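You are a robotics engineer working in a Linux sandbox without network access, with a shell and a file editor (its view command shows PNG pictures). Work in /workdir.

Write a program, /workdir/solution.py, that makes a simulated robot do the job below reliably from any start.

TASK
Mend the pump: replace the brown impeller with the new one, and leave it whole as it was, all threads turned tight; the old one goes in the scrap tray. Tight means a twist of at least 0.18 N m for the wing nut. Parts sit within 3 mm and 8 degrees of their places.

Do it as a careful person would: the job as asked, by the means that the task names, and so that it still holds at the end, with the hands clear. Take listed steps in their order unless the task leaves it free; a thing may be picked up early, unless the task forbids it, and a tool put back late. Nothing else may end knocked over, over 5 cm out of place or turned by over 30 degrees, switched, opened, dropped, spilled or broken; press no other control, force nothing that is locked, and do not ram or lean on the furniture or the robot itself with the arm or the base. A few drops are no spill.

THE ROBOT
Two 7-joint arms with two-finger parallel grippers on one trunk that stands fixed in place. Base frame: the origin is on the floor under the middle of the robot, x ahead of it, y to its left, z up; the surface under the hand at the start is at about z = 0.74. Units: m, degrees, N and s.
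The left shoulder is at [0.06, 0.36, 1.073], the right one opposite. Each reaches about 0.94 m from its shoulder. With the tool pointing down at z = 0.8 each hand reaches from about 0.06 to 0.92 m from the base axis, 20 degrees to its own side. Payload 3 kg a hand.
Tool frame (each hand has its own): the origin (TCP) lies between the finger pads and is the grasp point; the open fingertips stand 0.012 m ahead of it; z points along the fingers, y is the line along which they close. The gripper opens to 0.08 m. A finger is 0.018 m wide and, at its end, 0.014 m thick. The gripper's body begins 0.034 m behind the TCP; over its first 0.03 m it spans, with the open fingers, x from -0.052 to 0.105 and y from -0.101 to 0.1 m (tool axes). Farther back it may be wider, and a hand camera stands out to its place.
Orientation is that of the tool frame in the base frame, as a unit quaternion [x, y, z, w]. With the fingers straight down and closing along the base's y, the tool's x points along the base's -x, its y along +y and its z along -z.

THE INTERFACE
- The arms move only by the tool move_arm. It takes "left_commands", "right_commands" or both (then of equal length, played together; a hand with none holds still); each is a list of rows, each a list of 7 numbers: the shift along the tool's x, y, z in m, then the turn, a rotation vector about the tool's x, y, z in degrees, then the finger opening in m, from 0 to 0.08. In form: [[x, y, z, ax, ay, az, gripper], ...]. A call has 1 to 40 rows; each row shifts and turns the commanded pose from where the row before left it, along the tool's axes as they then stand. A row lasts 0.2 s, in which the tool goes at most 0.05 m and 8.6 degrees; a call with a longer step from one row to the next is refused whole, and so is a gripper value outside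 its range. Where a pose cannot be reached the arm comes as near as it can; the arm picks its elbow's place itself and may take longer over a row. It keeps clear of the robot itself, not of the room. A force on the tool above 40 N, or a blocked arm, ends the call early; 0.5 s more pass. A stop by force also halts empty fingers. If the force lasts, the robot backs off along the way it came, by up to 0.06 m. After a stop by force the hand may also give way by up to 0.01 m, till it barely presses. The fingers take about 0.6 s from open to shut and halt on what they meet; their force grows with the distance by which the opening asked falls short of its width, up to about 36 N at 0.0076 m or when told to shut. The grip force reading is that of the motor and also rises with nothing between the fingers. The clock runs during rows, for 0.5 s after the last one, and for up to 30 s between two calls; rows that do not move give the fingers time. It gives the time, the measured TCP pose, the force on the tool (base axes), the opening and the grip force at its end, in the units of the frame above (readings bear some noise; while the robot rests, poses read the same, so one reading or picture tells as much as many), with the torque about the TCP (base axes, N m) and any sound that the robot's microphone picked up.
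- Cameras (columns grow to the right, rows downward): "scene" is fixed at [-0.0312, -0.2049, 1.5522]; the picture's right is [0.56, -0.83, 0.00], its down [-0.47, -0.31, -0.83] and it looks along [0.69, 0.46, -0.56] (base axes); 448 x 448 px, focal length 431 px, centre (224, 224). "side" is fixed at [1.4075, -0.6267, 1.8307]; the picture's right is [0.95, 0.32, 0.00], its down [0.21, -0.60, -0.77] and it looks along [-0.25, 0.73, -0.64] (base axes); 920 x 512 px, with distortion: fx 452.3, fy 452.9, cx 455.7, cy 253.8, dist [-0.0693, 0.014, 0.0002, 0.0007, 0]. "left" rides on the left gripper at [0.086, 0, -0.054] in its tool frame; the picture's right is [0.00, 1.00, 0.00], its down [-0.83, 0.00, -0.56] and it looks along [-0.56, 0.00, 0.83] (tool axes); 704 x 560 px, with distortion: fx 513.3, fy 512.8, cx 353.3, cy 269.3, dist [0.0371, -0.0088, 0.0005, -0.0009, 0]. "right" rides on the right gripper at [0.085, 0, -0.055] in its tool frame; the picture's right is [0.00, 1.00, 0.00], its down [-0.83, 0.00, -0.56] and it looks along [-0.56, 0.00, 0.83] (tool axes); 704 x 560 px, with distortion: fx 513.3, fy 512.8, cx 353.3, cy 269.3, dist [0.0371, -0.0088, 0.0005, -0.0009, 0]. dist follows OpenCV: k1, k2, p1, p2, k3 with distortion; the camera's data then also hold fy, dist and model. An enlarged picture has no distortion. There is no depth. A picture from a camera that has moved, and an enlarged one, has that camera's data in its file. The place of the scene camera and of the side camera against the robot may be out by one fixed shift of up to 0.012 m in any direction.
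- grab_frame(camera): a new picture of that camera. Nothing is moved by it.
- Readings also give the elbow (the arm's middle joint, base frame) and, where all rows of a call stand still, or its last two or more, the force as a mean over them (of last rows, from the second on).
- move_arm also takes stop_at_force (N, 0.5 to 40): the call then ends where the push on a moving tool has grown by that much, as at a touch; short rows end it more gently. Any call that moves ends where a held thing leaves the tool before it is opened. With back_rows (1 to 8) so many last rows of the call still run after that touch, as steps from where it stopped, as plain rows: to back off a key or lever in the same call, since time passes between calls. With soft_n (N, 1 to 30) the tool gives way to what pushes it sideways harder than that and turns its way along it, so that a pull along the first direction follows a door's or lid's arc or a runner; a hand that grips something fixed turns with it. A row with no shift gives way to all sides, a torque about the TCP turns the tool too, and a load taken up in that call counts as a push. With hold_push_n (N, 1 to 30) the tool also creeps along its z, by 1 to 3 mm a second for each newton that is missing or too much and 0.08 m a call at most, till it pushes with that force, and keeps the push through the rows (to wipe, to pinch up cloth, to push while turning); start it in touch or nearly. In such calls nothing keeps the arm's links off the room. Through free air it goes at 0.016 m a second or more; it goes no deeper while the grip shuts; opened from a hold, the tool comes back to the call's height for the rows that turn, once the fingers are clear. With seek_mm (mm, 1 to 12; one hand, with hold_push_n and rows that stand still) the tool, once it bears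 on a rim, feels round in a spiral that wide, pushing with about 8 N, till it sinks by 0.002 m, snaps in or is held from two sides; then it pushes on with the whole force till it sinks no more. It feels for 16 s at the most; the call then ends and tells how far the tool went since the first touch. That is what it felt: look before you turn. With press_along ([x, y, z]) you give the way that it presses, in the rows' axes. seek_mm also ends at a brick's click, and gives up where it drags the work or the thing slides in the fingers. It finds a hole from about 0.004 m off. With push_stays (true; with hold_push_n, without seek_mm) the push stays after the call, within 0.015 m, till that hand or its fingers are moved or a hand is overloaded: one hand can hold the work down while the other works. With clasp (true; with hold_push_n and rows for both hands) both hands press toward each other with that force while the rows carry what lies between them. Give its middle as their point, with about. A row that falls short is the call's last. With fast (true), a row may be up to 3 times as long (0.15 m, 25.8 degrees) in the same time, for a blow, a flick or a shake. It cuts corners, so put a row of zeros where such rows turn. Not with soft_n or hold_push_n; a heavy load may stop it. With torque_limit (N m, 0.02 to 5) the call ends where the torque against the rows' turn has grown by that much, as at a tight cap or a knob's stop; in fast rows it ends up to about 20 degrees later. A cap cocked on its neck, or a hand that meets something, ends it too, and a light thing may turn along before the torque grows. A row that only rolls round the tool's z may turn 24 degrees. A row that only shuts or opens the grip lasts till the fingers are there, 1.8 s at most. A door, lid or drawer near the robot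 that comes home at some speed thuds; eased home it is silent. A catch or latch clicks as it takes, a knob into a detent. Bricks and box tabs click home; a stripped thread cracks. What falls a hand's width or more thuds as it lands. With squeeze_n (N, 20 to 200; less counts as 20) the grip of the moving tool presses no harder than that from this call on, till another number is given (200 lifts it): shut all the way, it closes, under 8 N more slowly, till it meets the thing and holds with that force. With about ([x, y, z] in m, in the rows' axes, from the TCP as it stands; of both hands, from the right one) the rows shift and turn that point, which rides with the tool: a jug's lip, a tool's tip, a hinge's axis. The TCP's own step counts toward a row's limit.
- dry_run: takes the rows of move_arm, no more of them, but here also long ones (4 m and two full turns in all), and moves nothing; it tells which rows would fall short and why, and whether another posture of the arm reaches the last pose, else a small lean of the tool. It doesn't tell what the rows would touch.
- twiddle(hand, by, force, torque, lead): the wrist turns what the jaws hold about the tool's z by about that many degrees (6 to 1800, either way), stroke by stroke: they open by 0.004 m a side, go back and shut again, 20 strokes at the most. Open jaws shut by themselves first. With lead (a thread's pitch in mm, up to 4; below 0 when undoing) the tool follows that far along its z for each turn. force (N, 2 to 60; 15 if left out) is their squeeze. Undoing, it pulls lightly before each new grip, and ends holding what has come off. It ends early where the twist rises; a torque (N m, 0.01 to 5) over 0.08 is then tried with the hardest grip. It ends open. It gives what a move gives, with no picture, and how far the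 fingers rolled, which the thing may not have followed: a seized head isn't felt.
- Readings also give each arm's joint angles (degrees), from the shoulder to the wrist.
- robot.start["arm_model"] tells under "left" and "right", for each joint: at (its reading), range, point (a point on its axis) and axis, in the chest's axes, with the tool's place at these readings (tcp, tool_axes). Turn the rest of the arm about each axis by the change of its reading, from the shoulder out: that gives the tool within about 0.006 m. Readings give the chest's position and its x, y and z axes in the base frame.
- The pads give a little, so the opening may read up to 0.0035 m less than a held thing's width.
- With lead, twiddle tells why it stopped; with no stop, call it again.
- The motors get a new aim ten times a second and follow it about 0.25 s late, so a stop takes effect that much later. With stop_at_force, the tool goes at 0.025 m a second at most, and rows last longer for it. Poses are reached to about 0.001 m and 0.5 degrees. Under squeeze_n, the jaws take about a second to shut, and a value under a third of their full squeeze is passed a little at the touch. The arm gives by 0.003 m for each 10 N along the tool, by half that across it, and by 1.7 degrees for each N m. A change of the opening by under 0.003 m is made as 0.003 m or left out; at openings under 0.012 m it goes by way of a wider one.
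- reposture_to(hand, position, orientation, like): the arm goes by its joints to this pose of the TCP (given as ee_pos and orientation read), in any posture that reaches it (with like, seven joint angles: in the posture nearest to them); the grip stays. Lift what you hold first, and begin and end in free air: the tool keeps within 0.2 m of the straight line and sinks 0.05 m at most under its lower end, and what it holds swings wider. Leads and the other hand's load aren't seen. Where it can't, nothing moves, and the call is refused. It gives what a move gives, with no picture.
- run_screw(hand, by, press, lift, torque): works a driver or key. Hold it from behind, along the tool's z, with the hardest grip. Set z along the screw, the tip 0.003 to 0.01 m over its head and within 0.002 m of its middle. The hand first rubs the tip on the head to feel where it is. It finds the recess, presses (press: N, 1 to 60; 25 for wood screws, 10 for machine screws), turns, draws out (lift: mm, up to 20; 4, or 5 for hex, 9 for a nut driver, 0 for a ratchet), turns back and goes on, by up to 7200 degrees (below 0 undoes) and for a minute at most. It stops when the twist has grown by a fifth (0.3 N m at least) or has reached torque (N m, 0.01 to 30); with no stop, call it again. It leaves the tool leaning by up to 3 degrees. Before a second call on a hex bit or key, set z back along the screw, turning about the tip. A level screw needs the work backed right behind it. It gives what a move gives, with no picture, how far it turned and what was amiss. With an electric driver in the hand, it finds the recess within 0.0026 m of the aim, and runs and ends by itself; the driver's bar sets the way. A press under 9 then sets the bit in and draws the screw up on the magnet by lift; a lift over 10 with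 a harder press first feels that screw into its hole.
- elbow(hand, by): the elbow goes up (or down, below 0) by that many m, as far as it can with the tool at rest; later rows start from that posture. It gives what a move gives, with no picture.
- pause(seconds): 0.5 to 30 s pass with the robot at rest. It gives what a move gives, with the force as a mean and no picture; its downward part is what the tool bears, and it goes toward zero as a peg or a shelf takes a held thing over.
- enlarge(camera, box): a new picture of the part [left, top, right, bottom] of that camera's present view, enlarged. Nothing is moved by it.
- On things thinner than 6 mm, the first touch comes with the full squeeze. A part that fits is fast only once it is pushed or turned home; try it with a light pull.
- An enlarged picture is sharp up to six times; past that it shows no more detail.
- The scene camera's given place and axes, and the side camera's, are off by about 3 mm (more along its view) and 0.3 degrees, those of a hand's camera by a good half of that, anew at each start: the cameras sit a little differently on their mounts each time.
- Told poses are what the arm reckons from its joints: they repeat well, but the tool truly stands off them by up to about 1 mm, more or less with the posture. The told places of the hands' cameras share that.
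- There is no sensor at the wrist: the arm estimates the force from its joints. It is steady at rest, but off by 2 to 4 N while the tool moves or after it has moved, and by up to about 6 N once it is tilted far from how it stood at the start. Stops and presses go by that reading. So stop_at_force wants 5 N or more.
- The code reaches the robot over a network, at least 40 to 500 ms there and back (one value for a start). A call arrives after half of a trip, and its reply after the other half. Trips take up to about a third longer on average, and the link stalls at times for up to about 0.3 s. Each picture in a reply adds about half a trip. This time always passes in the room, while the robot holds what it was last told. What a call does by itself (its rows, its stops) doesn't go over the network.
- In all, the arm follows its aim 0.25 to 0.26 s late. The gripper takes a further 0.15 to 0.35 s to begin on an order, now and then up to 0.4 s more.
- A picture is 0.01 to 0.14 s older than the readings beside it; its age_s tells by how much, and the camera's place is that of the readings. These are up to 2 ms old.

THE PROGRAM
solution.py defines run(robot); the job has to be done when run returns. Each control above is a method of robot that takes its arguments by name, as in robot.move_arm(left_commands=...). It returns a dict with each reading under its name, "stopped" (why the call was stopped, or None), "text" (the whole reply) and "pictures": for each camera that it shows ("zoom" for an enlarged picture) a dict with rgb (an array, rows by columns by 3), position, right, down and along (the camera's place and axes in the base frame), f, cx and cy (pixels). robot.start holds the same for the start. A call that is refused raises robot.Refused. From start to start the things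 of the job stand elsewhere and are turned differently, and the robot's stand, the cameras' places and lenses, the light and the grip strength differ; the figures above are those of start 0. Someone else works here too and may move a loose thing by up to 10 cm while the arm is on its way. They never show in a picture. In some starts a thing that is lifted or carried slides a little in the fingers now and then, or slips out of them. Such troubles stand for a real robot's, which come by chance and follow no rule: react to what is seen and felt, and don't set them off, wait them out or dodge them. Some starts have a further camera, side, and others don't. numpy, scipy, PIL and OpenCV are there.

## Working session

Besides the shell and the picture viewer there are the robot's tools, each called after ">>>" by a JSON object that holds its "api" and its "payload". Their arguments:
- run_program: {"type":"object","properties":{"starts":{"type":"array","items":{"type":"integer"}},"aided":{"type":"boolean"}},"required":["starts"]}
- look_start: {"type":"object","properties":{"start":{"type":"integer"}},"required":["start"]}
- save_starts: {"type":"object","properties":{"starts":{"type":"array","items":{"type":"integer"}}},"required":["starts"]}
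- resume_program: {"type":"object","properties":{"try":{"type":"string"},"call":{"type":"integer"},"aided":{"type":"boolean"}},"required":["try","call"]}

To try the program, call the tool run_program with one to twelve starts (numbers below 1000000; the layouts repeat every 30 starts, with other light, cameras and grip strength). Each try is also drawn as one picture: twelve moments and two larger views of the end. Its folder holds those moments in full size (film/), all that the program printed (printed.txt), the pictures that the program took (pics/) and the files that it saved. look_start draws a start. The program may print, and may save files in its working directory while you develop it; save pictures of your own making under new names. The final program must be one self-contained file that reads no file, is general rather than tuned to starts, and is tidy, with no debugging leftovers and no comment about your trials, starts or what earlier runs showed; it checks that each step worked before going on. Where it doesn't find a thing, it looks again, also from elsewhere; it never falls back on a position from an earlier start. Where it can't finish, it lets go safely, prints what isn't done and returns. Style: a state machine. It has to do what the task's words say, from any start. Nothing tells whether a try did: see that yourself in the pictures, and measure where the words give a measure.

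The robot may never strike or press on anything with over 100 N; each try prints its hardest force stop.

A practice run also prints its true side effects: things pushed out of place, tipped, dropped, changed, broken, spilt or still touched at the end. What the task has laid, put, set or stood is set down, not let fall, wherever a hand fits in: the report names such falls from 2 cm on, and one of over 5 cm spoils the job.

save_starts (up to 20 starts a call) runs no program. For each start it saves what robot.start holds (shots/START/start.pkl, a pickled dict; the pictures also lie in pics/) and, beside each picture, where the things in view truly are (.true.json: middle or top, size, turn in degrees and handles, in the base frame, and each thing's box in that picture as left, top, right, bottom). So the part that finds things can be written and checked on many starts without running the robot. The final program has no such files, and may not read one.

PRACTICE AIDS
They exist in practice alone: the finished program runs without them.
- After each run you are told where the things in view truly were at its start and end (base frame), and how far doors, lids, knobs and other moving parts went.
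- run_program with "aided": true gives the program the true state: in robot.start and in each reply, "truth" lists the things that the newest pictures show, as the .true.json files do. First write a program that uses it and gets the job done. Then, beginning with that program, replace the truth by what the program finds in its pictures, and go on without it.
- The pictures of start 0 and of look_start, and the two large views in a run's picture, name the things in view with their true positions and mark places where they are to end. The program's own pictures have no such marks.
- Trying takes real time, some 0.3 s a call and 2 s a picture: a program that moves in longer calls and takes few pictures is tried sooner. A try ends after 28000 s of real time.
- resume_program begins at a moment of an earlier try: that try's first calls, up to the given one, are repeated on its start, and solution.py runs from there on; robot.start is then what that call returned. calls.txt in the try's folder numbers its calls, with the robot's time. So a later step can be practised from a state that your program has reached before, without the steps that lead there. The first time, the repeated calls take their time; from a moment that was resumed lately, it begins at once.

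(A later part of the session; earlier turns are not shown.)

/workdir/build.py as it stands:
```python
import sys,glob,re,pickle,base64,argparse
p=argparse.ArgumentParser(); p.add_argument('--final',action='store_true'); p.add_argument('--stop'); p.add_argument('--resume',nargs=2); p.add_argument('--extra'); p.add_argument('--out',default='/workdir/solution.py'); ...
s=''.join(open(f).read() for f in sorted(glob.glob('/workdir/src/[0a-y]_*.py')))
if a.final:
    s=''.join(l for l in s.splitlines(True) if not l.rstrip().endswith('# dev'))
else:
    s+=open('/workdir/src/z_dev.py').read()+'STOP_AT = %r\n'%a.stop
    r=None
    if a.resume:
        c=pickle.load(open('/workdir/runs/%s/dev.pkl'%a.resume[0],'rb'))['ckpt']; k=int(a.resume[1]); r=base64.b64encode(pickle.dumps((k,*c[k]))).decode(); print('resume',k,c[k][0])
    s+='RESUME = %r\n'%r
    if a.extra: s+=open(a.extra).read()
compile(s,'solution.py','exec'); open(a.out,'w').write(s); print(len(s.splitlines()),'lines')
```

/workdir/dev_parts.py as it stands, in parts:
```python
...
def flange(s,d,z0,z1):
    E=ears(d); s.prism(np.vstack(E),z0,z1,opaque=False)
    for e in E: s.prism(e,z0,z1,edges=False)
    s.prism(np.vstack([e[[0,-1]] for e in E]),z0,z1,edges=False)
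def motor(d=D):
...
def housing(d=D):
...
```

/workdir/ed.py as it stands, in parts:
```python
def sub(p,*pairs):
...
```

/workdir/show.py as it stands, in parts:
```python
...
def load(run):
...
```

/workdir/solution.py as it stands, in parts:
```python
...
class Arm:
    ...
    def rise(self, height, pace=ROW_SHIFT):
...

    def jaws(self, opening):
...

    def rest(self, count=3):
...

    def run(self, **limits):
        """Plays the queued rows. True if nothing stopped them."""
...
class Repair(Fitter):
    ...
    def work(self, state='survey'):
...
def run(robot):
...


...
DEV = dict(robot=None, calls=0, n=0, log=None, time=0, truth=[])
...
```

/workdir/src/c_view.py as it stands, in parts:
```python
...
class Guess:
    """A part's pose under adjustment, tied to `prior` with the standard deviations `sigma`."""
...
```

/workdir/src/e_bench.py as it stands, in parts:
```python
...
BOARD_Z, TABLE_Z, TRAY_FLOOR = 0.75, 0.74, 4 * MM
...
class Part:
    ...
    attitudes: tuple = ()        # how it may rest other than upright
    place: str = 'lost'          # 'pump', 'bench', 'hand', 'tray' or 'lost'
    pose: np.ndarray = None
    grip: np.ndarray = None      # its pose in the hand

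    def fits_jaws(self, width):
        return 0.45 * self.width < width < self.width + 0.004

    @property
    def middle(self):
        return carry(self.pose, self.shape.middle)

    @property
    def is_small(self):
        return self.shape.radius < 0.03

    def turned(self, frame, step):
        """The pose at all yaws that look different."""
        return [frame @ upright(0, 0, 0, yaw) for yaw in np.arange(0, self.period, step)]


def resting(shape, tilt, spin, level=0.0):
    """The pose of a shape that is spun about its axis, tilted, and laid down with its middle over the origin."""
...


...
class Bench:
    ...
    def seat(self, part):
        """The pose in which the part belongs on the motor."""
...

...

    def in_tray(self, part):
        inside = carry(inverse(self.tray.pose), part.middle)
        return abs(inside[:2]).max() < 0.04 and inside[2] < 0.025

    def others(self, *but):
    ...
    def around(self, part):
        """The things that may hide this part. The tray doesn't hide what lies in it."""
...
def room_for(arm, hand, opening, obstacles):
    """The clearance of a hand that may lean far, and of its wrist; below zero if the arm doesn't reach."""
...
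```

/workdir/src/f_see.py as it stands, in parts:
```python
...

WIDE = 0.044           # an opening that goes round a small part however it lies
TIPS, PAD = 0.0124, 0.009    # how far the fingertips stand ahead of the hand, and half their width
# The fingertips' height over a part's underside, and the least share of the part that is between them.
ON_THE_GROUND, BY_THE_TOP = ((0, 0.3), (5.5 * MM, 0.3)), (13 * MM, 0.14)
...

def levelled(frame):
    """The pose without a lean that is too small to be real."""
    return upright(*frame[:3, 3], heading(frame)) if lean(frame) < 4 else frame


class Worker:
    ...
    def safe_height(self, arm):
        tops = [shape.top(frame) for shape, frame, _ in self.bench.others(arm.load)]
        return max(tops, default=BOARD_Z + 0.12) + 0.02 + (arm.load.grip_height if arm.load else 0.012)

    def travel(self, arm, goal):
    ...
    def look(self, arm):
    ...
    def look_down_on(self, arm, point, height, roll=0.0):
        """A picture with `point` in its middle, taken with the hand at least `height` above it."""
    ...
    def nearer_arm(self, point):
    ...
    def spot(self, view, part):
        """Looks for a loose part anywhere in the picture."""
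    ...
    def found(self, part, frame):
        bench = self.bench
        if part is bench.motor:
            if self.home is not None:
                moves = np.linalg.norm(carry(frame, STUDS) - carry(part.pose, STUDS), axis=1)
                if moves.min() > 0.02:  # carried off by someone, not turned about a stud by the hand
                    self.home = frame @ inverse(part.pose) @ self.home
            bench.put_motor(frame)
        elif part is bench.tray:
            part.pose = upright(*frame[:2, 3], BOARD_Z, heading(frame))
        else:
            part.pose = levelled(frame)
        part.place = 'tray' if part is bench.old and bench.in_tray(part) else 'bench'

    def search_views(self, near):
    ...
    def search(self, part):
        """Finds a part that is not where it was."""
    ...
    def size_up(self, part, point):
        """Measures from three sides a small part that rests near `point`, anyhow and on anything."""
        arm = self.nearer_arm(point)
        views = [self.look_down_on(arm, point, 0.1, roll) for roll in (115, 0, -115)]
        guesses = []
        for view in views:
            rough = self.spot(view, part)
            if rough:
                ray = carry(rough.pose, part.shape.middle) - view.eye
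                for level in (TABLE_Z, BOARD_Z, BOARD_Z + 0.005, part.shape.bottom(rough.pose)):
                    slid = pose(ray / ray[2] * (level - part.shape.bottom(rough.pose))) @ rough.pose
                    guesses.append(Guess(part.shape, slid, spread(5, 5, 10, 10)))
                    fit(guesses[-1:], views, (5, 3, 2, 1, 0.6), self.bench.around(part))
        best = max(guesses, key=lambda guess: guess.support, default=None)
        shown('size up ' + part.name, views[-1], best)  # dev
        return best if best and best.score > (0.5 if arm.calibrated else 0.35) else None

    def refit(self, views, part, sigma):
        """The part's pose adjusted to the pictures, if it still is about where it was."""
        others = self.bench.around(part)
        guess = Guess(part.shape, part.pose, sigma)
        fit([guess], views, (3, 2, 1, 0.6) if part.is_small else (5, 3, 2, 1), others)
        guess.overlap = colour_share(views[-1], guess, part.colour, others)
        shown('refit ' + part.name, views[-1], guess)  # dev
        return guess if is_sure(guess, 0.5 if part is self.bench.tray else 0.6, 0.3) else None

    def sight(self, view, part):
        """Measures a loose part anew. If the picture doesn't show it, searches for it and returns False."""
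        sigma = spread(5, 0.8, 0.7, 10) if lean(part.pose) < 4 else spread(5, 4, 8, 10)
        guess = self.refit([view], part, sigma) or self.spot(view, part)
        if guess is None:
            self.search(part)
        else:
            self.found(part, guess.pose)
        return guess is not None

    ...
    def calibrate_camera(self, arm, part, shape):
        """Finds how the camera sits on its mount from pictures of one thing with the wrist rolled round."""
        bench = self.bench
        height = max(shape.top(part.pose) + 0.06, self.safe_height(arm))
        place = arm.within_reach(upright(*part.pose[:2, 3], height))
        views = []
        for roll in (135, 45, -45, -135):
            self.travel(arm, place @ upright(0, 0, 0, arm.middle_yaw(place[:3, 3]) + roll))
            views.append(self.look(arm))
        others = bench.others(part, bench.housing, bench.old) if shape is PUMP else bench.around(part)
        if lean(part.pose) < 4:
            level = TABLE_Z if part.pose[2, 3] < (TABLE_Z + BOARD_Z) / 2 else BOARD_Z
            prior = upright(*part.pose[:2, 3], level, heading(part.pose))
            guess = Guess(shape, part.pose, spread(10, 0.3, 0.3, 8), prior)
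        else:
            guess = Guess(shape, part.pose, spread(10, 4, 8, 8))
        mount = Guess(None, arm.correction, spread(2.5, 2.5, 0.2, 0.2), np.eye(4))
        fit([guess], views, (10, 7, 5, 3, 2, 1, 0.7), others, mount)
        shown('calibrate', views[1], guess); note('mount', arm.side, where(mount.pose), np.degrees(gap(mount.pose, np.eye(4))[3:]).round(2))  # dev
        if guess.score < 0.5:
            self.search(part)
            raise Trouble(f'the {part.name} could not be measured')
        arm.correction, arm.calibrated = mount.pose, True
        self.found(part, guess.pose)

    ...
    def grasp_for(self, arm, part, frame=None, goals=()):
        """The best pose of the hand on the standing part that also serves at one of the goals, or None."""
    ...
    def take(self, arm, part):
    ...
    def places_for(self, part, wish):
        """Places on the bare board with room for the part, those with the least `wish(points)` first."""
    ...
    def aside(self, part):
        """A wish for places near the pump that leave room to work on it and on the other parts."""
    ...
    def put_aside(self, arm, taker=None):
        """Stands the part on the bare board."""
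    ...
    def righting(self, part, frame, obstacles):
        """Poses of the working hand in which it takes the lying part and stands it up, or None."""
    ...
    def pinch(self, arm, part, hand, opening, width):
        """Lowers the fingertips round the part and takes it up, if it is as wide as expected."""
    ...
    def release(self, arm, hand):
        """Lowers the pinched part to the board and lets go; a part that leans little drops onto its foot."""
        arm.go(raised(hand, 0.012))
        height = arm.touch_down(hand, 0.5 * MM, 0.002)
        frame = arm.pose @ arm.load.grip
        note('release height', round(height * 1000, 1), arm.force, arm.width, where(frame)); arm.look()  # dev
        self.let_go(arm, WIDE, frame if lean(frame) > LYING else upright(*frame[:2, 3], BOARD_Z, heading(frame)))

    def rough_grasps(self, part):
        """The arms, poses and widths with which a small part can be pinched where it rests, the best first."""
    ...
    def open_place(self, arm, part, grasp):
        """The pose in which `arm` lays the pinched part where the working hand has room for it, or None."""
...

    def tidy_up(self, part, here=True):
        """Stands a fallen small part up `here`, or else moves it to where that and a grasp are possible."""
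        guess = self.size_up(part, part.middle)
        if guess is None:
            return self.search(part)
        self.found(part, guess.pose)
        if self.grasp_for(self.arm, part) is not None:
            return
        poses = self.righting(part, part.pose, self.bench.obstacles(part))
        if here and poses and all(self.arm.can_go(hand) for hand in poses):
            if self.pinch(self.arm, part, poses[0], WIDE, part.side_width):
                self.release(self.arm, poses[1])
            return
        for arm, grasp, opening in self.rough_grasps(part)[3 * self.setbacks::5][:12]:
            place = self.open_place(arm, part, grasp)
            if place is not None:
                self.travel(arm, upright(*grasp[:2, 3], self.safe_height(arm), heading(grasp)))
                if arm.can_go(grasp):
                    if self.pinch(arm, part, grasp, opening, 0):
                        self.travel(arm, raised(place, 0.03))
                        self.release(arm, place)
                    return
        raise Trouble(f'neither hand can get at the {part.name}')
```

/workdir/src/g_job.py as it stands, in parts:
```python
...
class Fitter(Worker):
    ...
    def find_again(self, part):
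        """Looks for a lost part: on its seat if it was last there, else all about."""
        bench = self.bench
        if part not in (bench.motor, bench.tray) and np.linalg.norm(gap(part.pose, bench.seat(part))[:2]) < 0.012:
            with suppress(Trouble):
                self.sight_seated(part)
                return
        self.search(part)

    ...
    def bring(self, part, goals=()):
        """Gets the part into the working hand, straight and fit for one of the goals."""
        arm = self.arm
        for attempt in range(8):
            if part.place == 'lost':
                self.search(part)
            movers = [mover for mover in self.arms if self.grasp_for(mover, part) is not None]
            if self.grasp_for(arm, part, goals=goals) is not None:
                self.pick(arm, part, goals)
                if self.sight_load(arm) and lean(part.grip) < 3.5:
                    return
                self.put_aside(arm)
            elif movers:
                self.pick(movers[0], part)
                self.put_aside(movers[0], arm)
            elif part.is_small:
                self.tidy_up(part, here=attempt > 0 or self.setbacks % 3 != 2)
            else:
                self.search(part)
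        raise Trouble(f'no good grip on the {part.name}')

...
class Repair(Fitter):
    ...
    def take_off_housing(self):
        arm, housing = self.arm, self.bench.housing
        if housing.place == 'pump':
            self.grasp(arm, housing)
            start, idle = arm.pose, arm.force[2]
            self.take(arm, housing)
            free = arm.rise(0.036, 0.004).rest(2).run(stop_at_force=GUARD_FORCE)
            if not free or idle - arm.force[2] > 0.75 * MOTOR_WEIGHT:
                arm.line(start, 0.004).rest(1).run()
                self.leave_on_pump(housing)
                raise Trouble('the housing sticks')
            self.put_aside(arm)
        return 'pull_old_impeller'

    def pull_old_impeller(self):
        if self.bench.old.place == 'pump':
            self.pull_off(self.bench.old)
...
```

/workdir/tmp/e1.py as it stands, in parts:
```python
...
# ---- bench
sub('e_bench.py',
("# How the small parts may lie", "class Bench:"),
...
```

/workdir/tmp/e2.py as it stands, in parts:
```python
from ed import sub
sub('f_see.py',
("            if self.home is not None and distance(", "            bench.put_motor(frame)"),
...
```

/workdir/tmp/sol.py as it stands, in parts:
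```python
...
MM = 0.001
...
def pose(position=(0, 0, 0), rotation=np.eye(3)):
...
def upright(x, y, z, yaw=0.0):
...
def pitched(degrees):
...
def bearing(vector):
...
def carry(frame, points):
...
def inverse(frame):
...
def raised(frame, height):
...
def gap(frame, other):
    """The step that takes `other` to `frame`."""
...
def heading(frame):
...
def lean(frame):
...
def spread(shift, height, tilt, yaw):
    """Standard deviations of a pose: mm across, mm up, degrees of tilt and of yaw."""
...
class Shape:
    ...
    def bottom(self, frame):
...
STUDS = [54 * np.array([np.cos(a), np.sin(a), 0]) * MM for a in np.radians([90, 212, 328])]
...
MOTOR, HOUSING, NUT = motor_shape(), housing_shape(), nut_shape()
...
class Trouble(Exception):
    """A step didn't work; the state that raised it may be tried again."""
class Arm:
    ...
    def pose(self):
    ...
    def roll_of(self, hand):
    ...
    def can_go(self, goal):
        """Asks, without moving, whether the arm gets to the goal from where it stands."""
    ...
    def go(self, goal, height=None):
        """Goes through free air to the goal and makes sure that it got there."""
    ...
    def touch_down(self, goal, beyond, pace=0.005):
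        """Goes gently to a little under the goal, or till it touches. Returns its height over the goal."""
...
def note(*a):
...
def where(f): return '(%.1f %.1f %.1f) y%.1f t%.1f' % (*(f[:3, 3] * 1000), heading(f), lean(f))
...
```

```bash
cd /workdir && cp -r src src_bak_$(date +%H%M) && python3 - <<'EOF'
from ed import sub
sub('e_bench.py',
'''    def turned(self, frame, step):''',
'''    @property
    def doubt(self):
        """The standard deviations of its pose when it is looked at again."""
        return spread(5, 0.8, 0.7, 10) if lean(self.pose) < 1 else spread(5, 4, 8, 10)

    def turned(self, frame, step):''',
'''    def in_tray(self, part):
        inside = carry(inverse(self.tray.pose), part.middle)
        return abs(inside[:2]).max() < 0.04 and inside[2] < 0.025
''',
'''    def place_of(self, part):
        """What the pose of a part that was seen or set down says about its place."""
        if part is self.old:
            inside = carry(inverse(self.tray.pose), part.middle)
            return 'tray' if abs(inside[:2]).max() < 0.04 and inside[2] < 0.025 else 'bench'
        if part is self.housing:
            away = gap(part.pose, self.seat(part))
            return 'pump' if np.linalg.norm(away[:3]) < 0.003 and np.linalg.norm(away[3:]) < 0.05 else 'bench'
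        return 'bench'

    def from_pump(self, part):
        return float(np.linalg.norm((part.middle - self.motor.middle)[:2]))
''')
sub('f_see.py',
'''def levelled(frame):
    """The pose without a lean that is too small to be real."""
    return upright(*frame[:3, 3], heading(frame)) if lean(frame) < 4 else frame
''',
'''def levelled(frame, least=4.0):
    """The pose without a lean that is too small to be real."""
    return upright(*frame[:3, 3], heading(frame)) if lean(frame) < least else frame
''',
'''        return max(tops, default=BOARD_Z + 0.12) + 0.02 + (arm.load.grip_height if arm.load else 0.012)
''',
'''        hang = max(arm.aim[2, 3] - arm.load.shape.bottom(arm.aim @ arm.load.grip), 0.025) if arm.load else TIPS
        return max(tops, default=BOARD_Z + 0.12) + 0.02 + hang
''',
'''            part.pose = levelled(frame)
        part.place = 'tray' if part is bench.old and bench.in_tray(part) else 'bench'
''',
'''            part.pose = levelled(frame, 4 if part.is_small else 1.5)
        part.place = bench.place_of(part)
''',
'''        """Measures from three sides a small part that rests near `point`, anyhow and on anything."""
        arm = self.nearer_arm(point)
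        views = [self.look_down_on(arm, point, 0.1, roll) for roll in (115, 0, -115)]
''',
'''        """Measures from three sides a part that rests near `point`, anyhow and on anything."""
        arm = self.nearer_arm(point)
        views = [self.look_down_on(arm, point, 0.1 if part.is_small else 0.16, roll) for roll in (115, 0, -115)]
''',
'''    def refit(self, views, part, sigma):
        """The part's pose adjusted to the pictures, if it still is about where it was."""
        others = self.bench.around(part)
        guess = Guess(part.shape, part.pose, sigma)
''',
'''    def refit(self, views, part):
        """The part's pose adjusted to the pictures, if it still is about where it was."""
        others = self.bench.around(part)
        guess = Guess(part.shape, part.pose, part.doubt)
''',
'''        sigma = spread(5, 0.8, 0.7, 10) if lean(part.pose) < 4 else spread(5, 4, 8, 10)
        guess = self.refit([view], part, sigma) or self.spot(view, part)
''',
'''        guess = self.refit([view], part) or self.spot(view, part)
''',
'''                sigma = spread(5, 0.8, 0.7, 10) if lean(part.pose) < 4 else spread(5, 4, 8, 10)
                guess = self.refit([view, close], part, sigma)
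                if guess and self.refit([close], part, sigma):
''',
'''                guess = self.refit([view, close], part)
                if guess and self.refit([close], part):
''',
'''        if lean(part.pose) < 4:
            level = TABLE_Z if''',
'''        if lean(part.pose) < 1 and part.pose[2, 3] < BOARD_Z + 0.02:
            level = TABLE_Z if''',
'''        arm.go(raised(hand, 0.012))
        height = arm.touch_down(hand, 0.5 * MM, 0.002)
        frame = arm.pose @ arm.load.grip
        note('release height', round(height * 1000, 1), arm.force, arm.width, where(frame)); arm.look()  # dev
''',
'''        arm.go(raised(hand, 0.012))
        arm.touch_down(hand, 0.5 * MM, 0.002)
        frame = arm.pose @ arm.load.grip
        note('release height', round((arm.pose[2, 3] - hand[2, 3]) * 1000, 1), arm.force, arm.width, where(frame)); arm.look()  # dev
''',
('''    def tidy_up(self, part, here=True):''', None),
'''    def move_out(self, part):
        """Lays a small part where the working hand has room to take it or to stand it up."""
        for arm, grasp, opening in self.rough_grasps(part)[3 * self.setbacks::5][:12]:
            place = self.open_place(arm, part, grasp)
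            if place is not None and self.shift(arm, part, (grasp, place), opening, 0):
                return
        raise Trouble(f'neither hand can get at the {part.name}')

    def turn_over(self, housing):
        """Takes the fallen housing by an ear and lowers it till it tips onto its flange."""
        obstacles = self.bench.obstacles(housing)
        options = []
        for arm, stud, pitch, flip in product(self.arms, STUDS, range(50, 131, 10), (0, 180)):
            grip = upright(*stud[:2], 2.5 * MM, bearing(stud)) @ pitched(pitch) @ upright(0, 0, 0.003, flip)
            grasp = housing.pose @ grip
            if grasp[2, 3] > BOARD_Z + 0.04 and room_for(arm, grasp, WIDE_FOR_EAR, obstacles) > 0.004:
                options.append((lean(grasp) + abs(pitch - 80), arm, stud, grip))
        points = self.places_for(housing, self.aside(housing))[:120:10]
        for _, arm, stud, grip in sorted(options, key=lambda option: option[0])[self.setbacks:]:
            ends = [upright(*point, yaw) @ resting(HOUSING, -tilt, -bearing(stud)) @ grip
                    for tilt in (30, 40, 50) for point in points for yaw in range(0, 360, 30)]
            for end in ends:
                if lean(end) < 50 and room_for(arm, end, WIDE, obstacles) > 0.01 and abs(arm.roll_of(end)) < 110:
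                    if self.shift(arm, housing, (housing.pose @ grip, end), WIDE_FOR_EAR, 0.028):
                        return
                    break
        raise Trouble('neither hand can get at the housing')

    def shift(self, arm, part, hands, opening, width):
        """Pinches the part with the hand in the first pose and releases it in the second. False if out of reach."""
        self.travel(arm, upright(*hands[0][:2, 3], self.safe_height(arm), heading(hands[0])))
        if not all(arm.can_go(hand) for hand in hands):
            return False
        if self.pinch(arm, part, hands[0], opening, width):
            self.travel(arm, raised(hands[1], 0.03))
            self.release(arm, hands[1])
        return True

    def tidy_up(self, part, here=True):
        """Stands a fallen part up, `here` if it can, or moves it to where that and a grasp are possible."""
        guess = self.size_up(part, part.middle)
        if guess is None:
            return self.search(part)
        self.found(part, guess.pose)
        if self.grasp_for(self.arm, part) is not None:
            return
        if not part.is_small:
            return self.turn_over(part)
        poses = self.righting(part, part.pose, self.bench.obstacles(part))
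        if not (here and poses and self.shift(self.arm, part, poses, WIDE, part.side_width)):
            self.move_out(part)
''',
'''WIDE = 0.044           # an opening that goes round a small part however it lies
''',
'''WIDE = 0.044           # an opening that goes round a small part however it lies
WIDE_FOR_EAR = 0.052   # one that goes round an ear of the housing
''')
sub('g_job.py',
'''        if part not in (bench.motor, bench.tray) and np.linalg.norm(gap(part.pose, bench.seat(part))[:2]) < 0.012:
''',
'''        if part.is_small and np.linalg.norm(gap(part.pose, bench.seat(part))[:2]) < 0.012:
''',
'''        """Looks for a lost part: on its seat if it was last there, else all about."""''',
'''        """Looks for a lost part: a small one on its seat if it was last there, else all about."""''',
'''            elif part.is_small:
                self.tidy_up(part, here=attempt > 0 or self.setbacks % 3 != 2)
            else:
                self.search(part)
''',
'''            else:
                self.tidy_up(part, here=attempt > 0 or self.setbacks % 3 != 2)
''',
'''        arm, housing = self.arm, self.bench.housing
        if housing.place == 'pump':
            self.grasp(arm, housing)
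''',
'''        arm, bench, housing = self.arm, self.bench, self.bench.housing
        for nut in bench.nuts:
            if nut.place == 'bench' and nut.pose[2, 3] > BOARD_Z + 0.03:
                self.bring(nut)
                self.put_aside(arm)
        if housing.place == 'pump':
            self.grasp(arm, housing)
''',
'''                raise Trouble('the housing sticks')
            self.put_aside(arm)
''',
'''                raise Trouble('the housing sticks')
            self.put_aside(arm)
        elif housing.place == 'lost' or bench.from_pump(housing) < 0.16:
            self.bring(housing)
            self.put_aside(arm)
''')
EOF
grep -n "in_tray\|refit(" src/*.py; cat ed.py; cat tmp/x6.py; cat lg.sh
```

```text
src/f_see.py:166:    def refit(self, views, part):
src/f_see.py:177:        guess = self.refit([view], part) or self.spot(view, part)
src/f_see.py:301:                guess = self.refit([view, close], part)
src/f_see.py:302:                if guess and self.refit([close], part):
src/g_job.py:245:    def lay_in_tray(self, arm):
src/g_job.py:266:                self.lay_in_tray(holder)
def sub(p,*pairs):
    p='/workdir/src/'+p; s=open(p).read()
    for a,b in zip(pairs[::2],pairs[1::2]):
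        if isinstance(a,tuple):
            i=s.index(a[0]); j=s.index(a[1],i) if a[1] else len(s); s=s[:i]+b+s[j:]
        else:
            assert s.count(a)==1,(p,a,s.count(a)); s=s.replace(a,b)
    open(p,'w').write(s)
def truth_of(part):
    t = [x for x in DEV['truth'] if ('nut' if part.shape is NUT else 'impeller') in x['name']]
    t.sort(key=lambda x: np.linalg.norm(np.array(x['centre']) - part.middle))
    return [(x['centre'], x['yaw'], x['tilt']) for x in t[:1]], part.middle.round(4)
def EXTRA(job, state):
    job.survey(); job.calibrate(); job.draw_pump_near()
    arm, bench = job.arm, job.bench
    nut = bench.nuts[1]
    job.unscrew(nut); arm.rise(0.012, 0.004).run()
    rng = np.random.default_rng(int(bench.motor.pose[0, 3] * 1e4))
    for trial in (4, 5, 0, 2, 1, 3):
        part = nut if trial < 4 else bench.new
        try:
            if arm.load is not part:
                if arm.load: job.put_aside(arm)
                job.bring(part)
            frame = job.spare_place(arm, part, arm)
            hand = frame @ inverse(part.grip)
            hand = raised(hand, 0.025) @ pose(rotation=turn('x', 30 if trial % 2 else -30)) if trial < 4 else raised(hand, 0.04 + 0.04 * (trial - 4)) @ pitched(60 if trial == 4 else 35)
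            if trial < 4: hand = raised(hand, 0.015)
            if trial in (2, 3):
                hand = raised(frame @ inverse(part.grip), 0)
                c = bench.seat(nut)[:3, 3]
                hand = upright(*(c + np.r_[rng.normal(0, 0.012, 2), 0.075]), job.side_yaw(nut))
            job.travel(arm, hand)
            arm.load, part.place, part.pose = None, 'lost', arm.pose @ part.grip
            arm.jaws(0.04).rest(5).run()
            note('DROPPED', trial, where(part.pose))
            job.back_off(arm)
            job.find_again(part)
            note('FOUND', part.place, where(part.pose), truth_of(part))
            if part.place == 'pump': part.place = 'bench'
            for k in range(3):
                try:
                    job.bring(part); break
                except Trouble as t:
                    note('TROUBLE', t); job.setbacks += 1; job.recover()
            job.setbacks = 0
            note('BROUGHT', arm.load is part)
        except Trouble as t:
            note('FAILED', t, truth_of(part)); job.back_off(arm)
            if trial < 4: break
    job.stand_clear()
#!/bin/bash
# lg.sh RUN [from-regex] [n] : the log, compact
f=/workdir/runs/$1/log.txt
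awk -v r="${2:-.}" '$0~r{p=1} p' $f | sed 's/stopped in//; s/(.* hand): the force on the tool//; s/changed by as much as was asked; the commanded pose now li/guard/; s/  */ /g; s/^ //; s/\[ /[/g; s/ o0.00//' | grep -v -E "${4:-^$}" | head -${3:-60} | cut -c1-150
```

```bash
cd /workdir && python3 - <<'EOF'
from ed import sub
sub('f_see.py',
'''        if not (here and poses and self.shift(self.arm, part, poses, WIDE, part.side_width)):
            self.move_out(part)
''',
'''        if not (here and poses and all(self.arm.can_go(hand) for hand in poses)):
            self.move_out(part)
        elif self.pinch(self.arm, part, poses[0], WIDE, part.side_width):
            self.release(self.arm, poses[1])
''')
EOF
cat > tmp/x7.py <<'EOF'
OFFSETS = OFFS
def truth_of(name):
    return [(x['centre'], x['yaw'], x.get('tilt')) for x in DEV['truth'] if name in x['name'] and 'centre' in x]
def EXTRA(job, state):
    arm, bench = job.arm, job.bench; h = bench.housing
    for (dx, dy, dz, yaw) in OFFSETS:
        if h.place == 'pump':
            job.grasp(arm, h); job.take(arm, h); arm.rise(0.036, 0.004).rest(2).run()
        else: job.bring(h)
        goal = pose((dx * MM, dy * MM, dz * MM)) @ bench.seat(h) @ upright(0, 0, 0, yaw) @ inverse(h.grip)
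        job.travel(arm, goal)
        arm.load, h.place, h.pose = None, 'lost', arm.pose @ h.grip
        arm.jaws(0.05).rest(5).run()
        note('DROPPED', dx, dy, dz, where(h.pose))
        job.task = 'take_off_housing'; job.setbacks = 1
        globals()['STOP_AT'] = 'pull_old_impeller'
        try: job.work('recover')
        except Enough: pass
        note('TRUTH', truth_of('housing'), h.place, where(h.pose), 'v%d' % DEV['n'])
EOF
sed 's/OFFS$/[(30,65,47,0),(22,45,47,0),(-10,15,47,0),(4,-3,45,2),(20,95,47,0)]/' tmp/x7.py > tmp/x7a.py; python3 build.py --resume 028_start0 257 --extra tmp/x7a.py; python3 -c "import ast;ast.parse(open('solution.py').read())"
```

```text
resume 257 take_off_housing
2369 lines
```

>>> {"api": "resume_program", "payload": {"try": "028_start0", "call": 257, "aided": true}}

```text
start 0: the program ran to its end; ended at 1671 s after 599 calls; force stops 0; side effects: none; picture: runs/035_start0/film.png
truly, at the start (base frame, m): drain pump motor middle [0.566, 0.159, 0.784], turned -121.0 degrees; impeller middle [0.572, 0.008, 0.762], turned 160.0 degrees; pump housing middle [0.566, 0.159, 0.832], turned -121.0 degrees; wing nut middle [0.609, 0.133, 0.817], turned -121.0 degrees; wing nut middle [0.562, 0.215, 0.817], turned -121.0 degrees; wing nut middle [0.515, 0.137, 0.817], turned -121.0 degrees; scrap tray top [0.612, -0.132, 0.754], turned -91.0 degrees; scrap tray middle [0.612, -0.132, 0.761], turned -91.0 degrees; green parts board middle [0.575, 0.159, 0.745], turned -91.0 degrees; drain pump leaflet middle [0.878, 0.205, 0.873], turned -90.0 degrees
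truly, at the end (base frame, m): drain pump motor middle [0.564, 0.157, 0.784], turned -119.0 degrees; impeller middle [0.572, 0.008, 0.762], turned 160.0 degrees; pump housing middle [0.633, 0.428, 0.78], turned -127.0 degrees; wing nut middle [0.481, -0.011, 0.76], turned 34.0 degrees; wing nut middle [0.65, -0.01, 0.76], turned 43.0 degrees; wing nut middle [0.54, 0.351, 0.76], turned -46.0 degrees; brown impeller middle [0.561, 0.159, 0.817], turned -119.0 degrees; scrap tray top [0.612, -0.132, 0.754], turned -91.0 degrees; green parts board middle [0.575, 0.159, 0.745], turned -91.0 degrees; drain pump leaflet middle [0.878, 0.205, 0.873], turned -90.0 degrees
take_off_housing: no good grip on the housing
take_off_housing: no good grip on the housing
```

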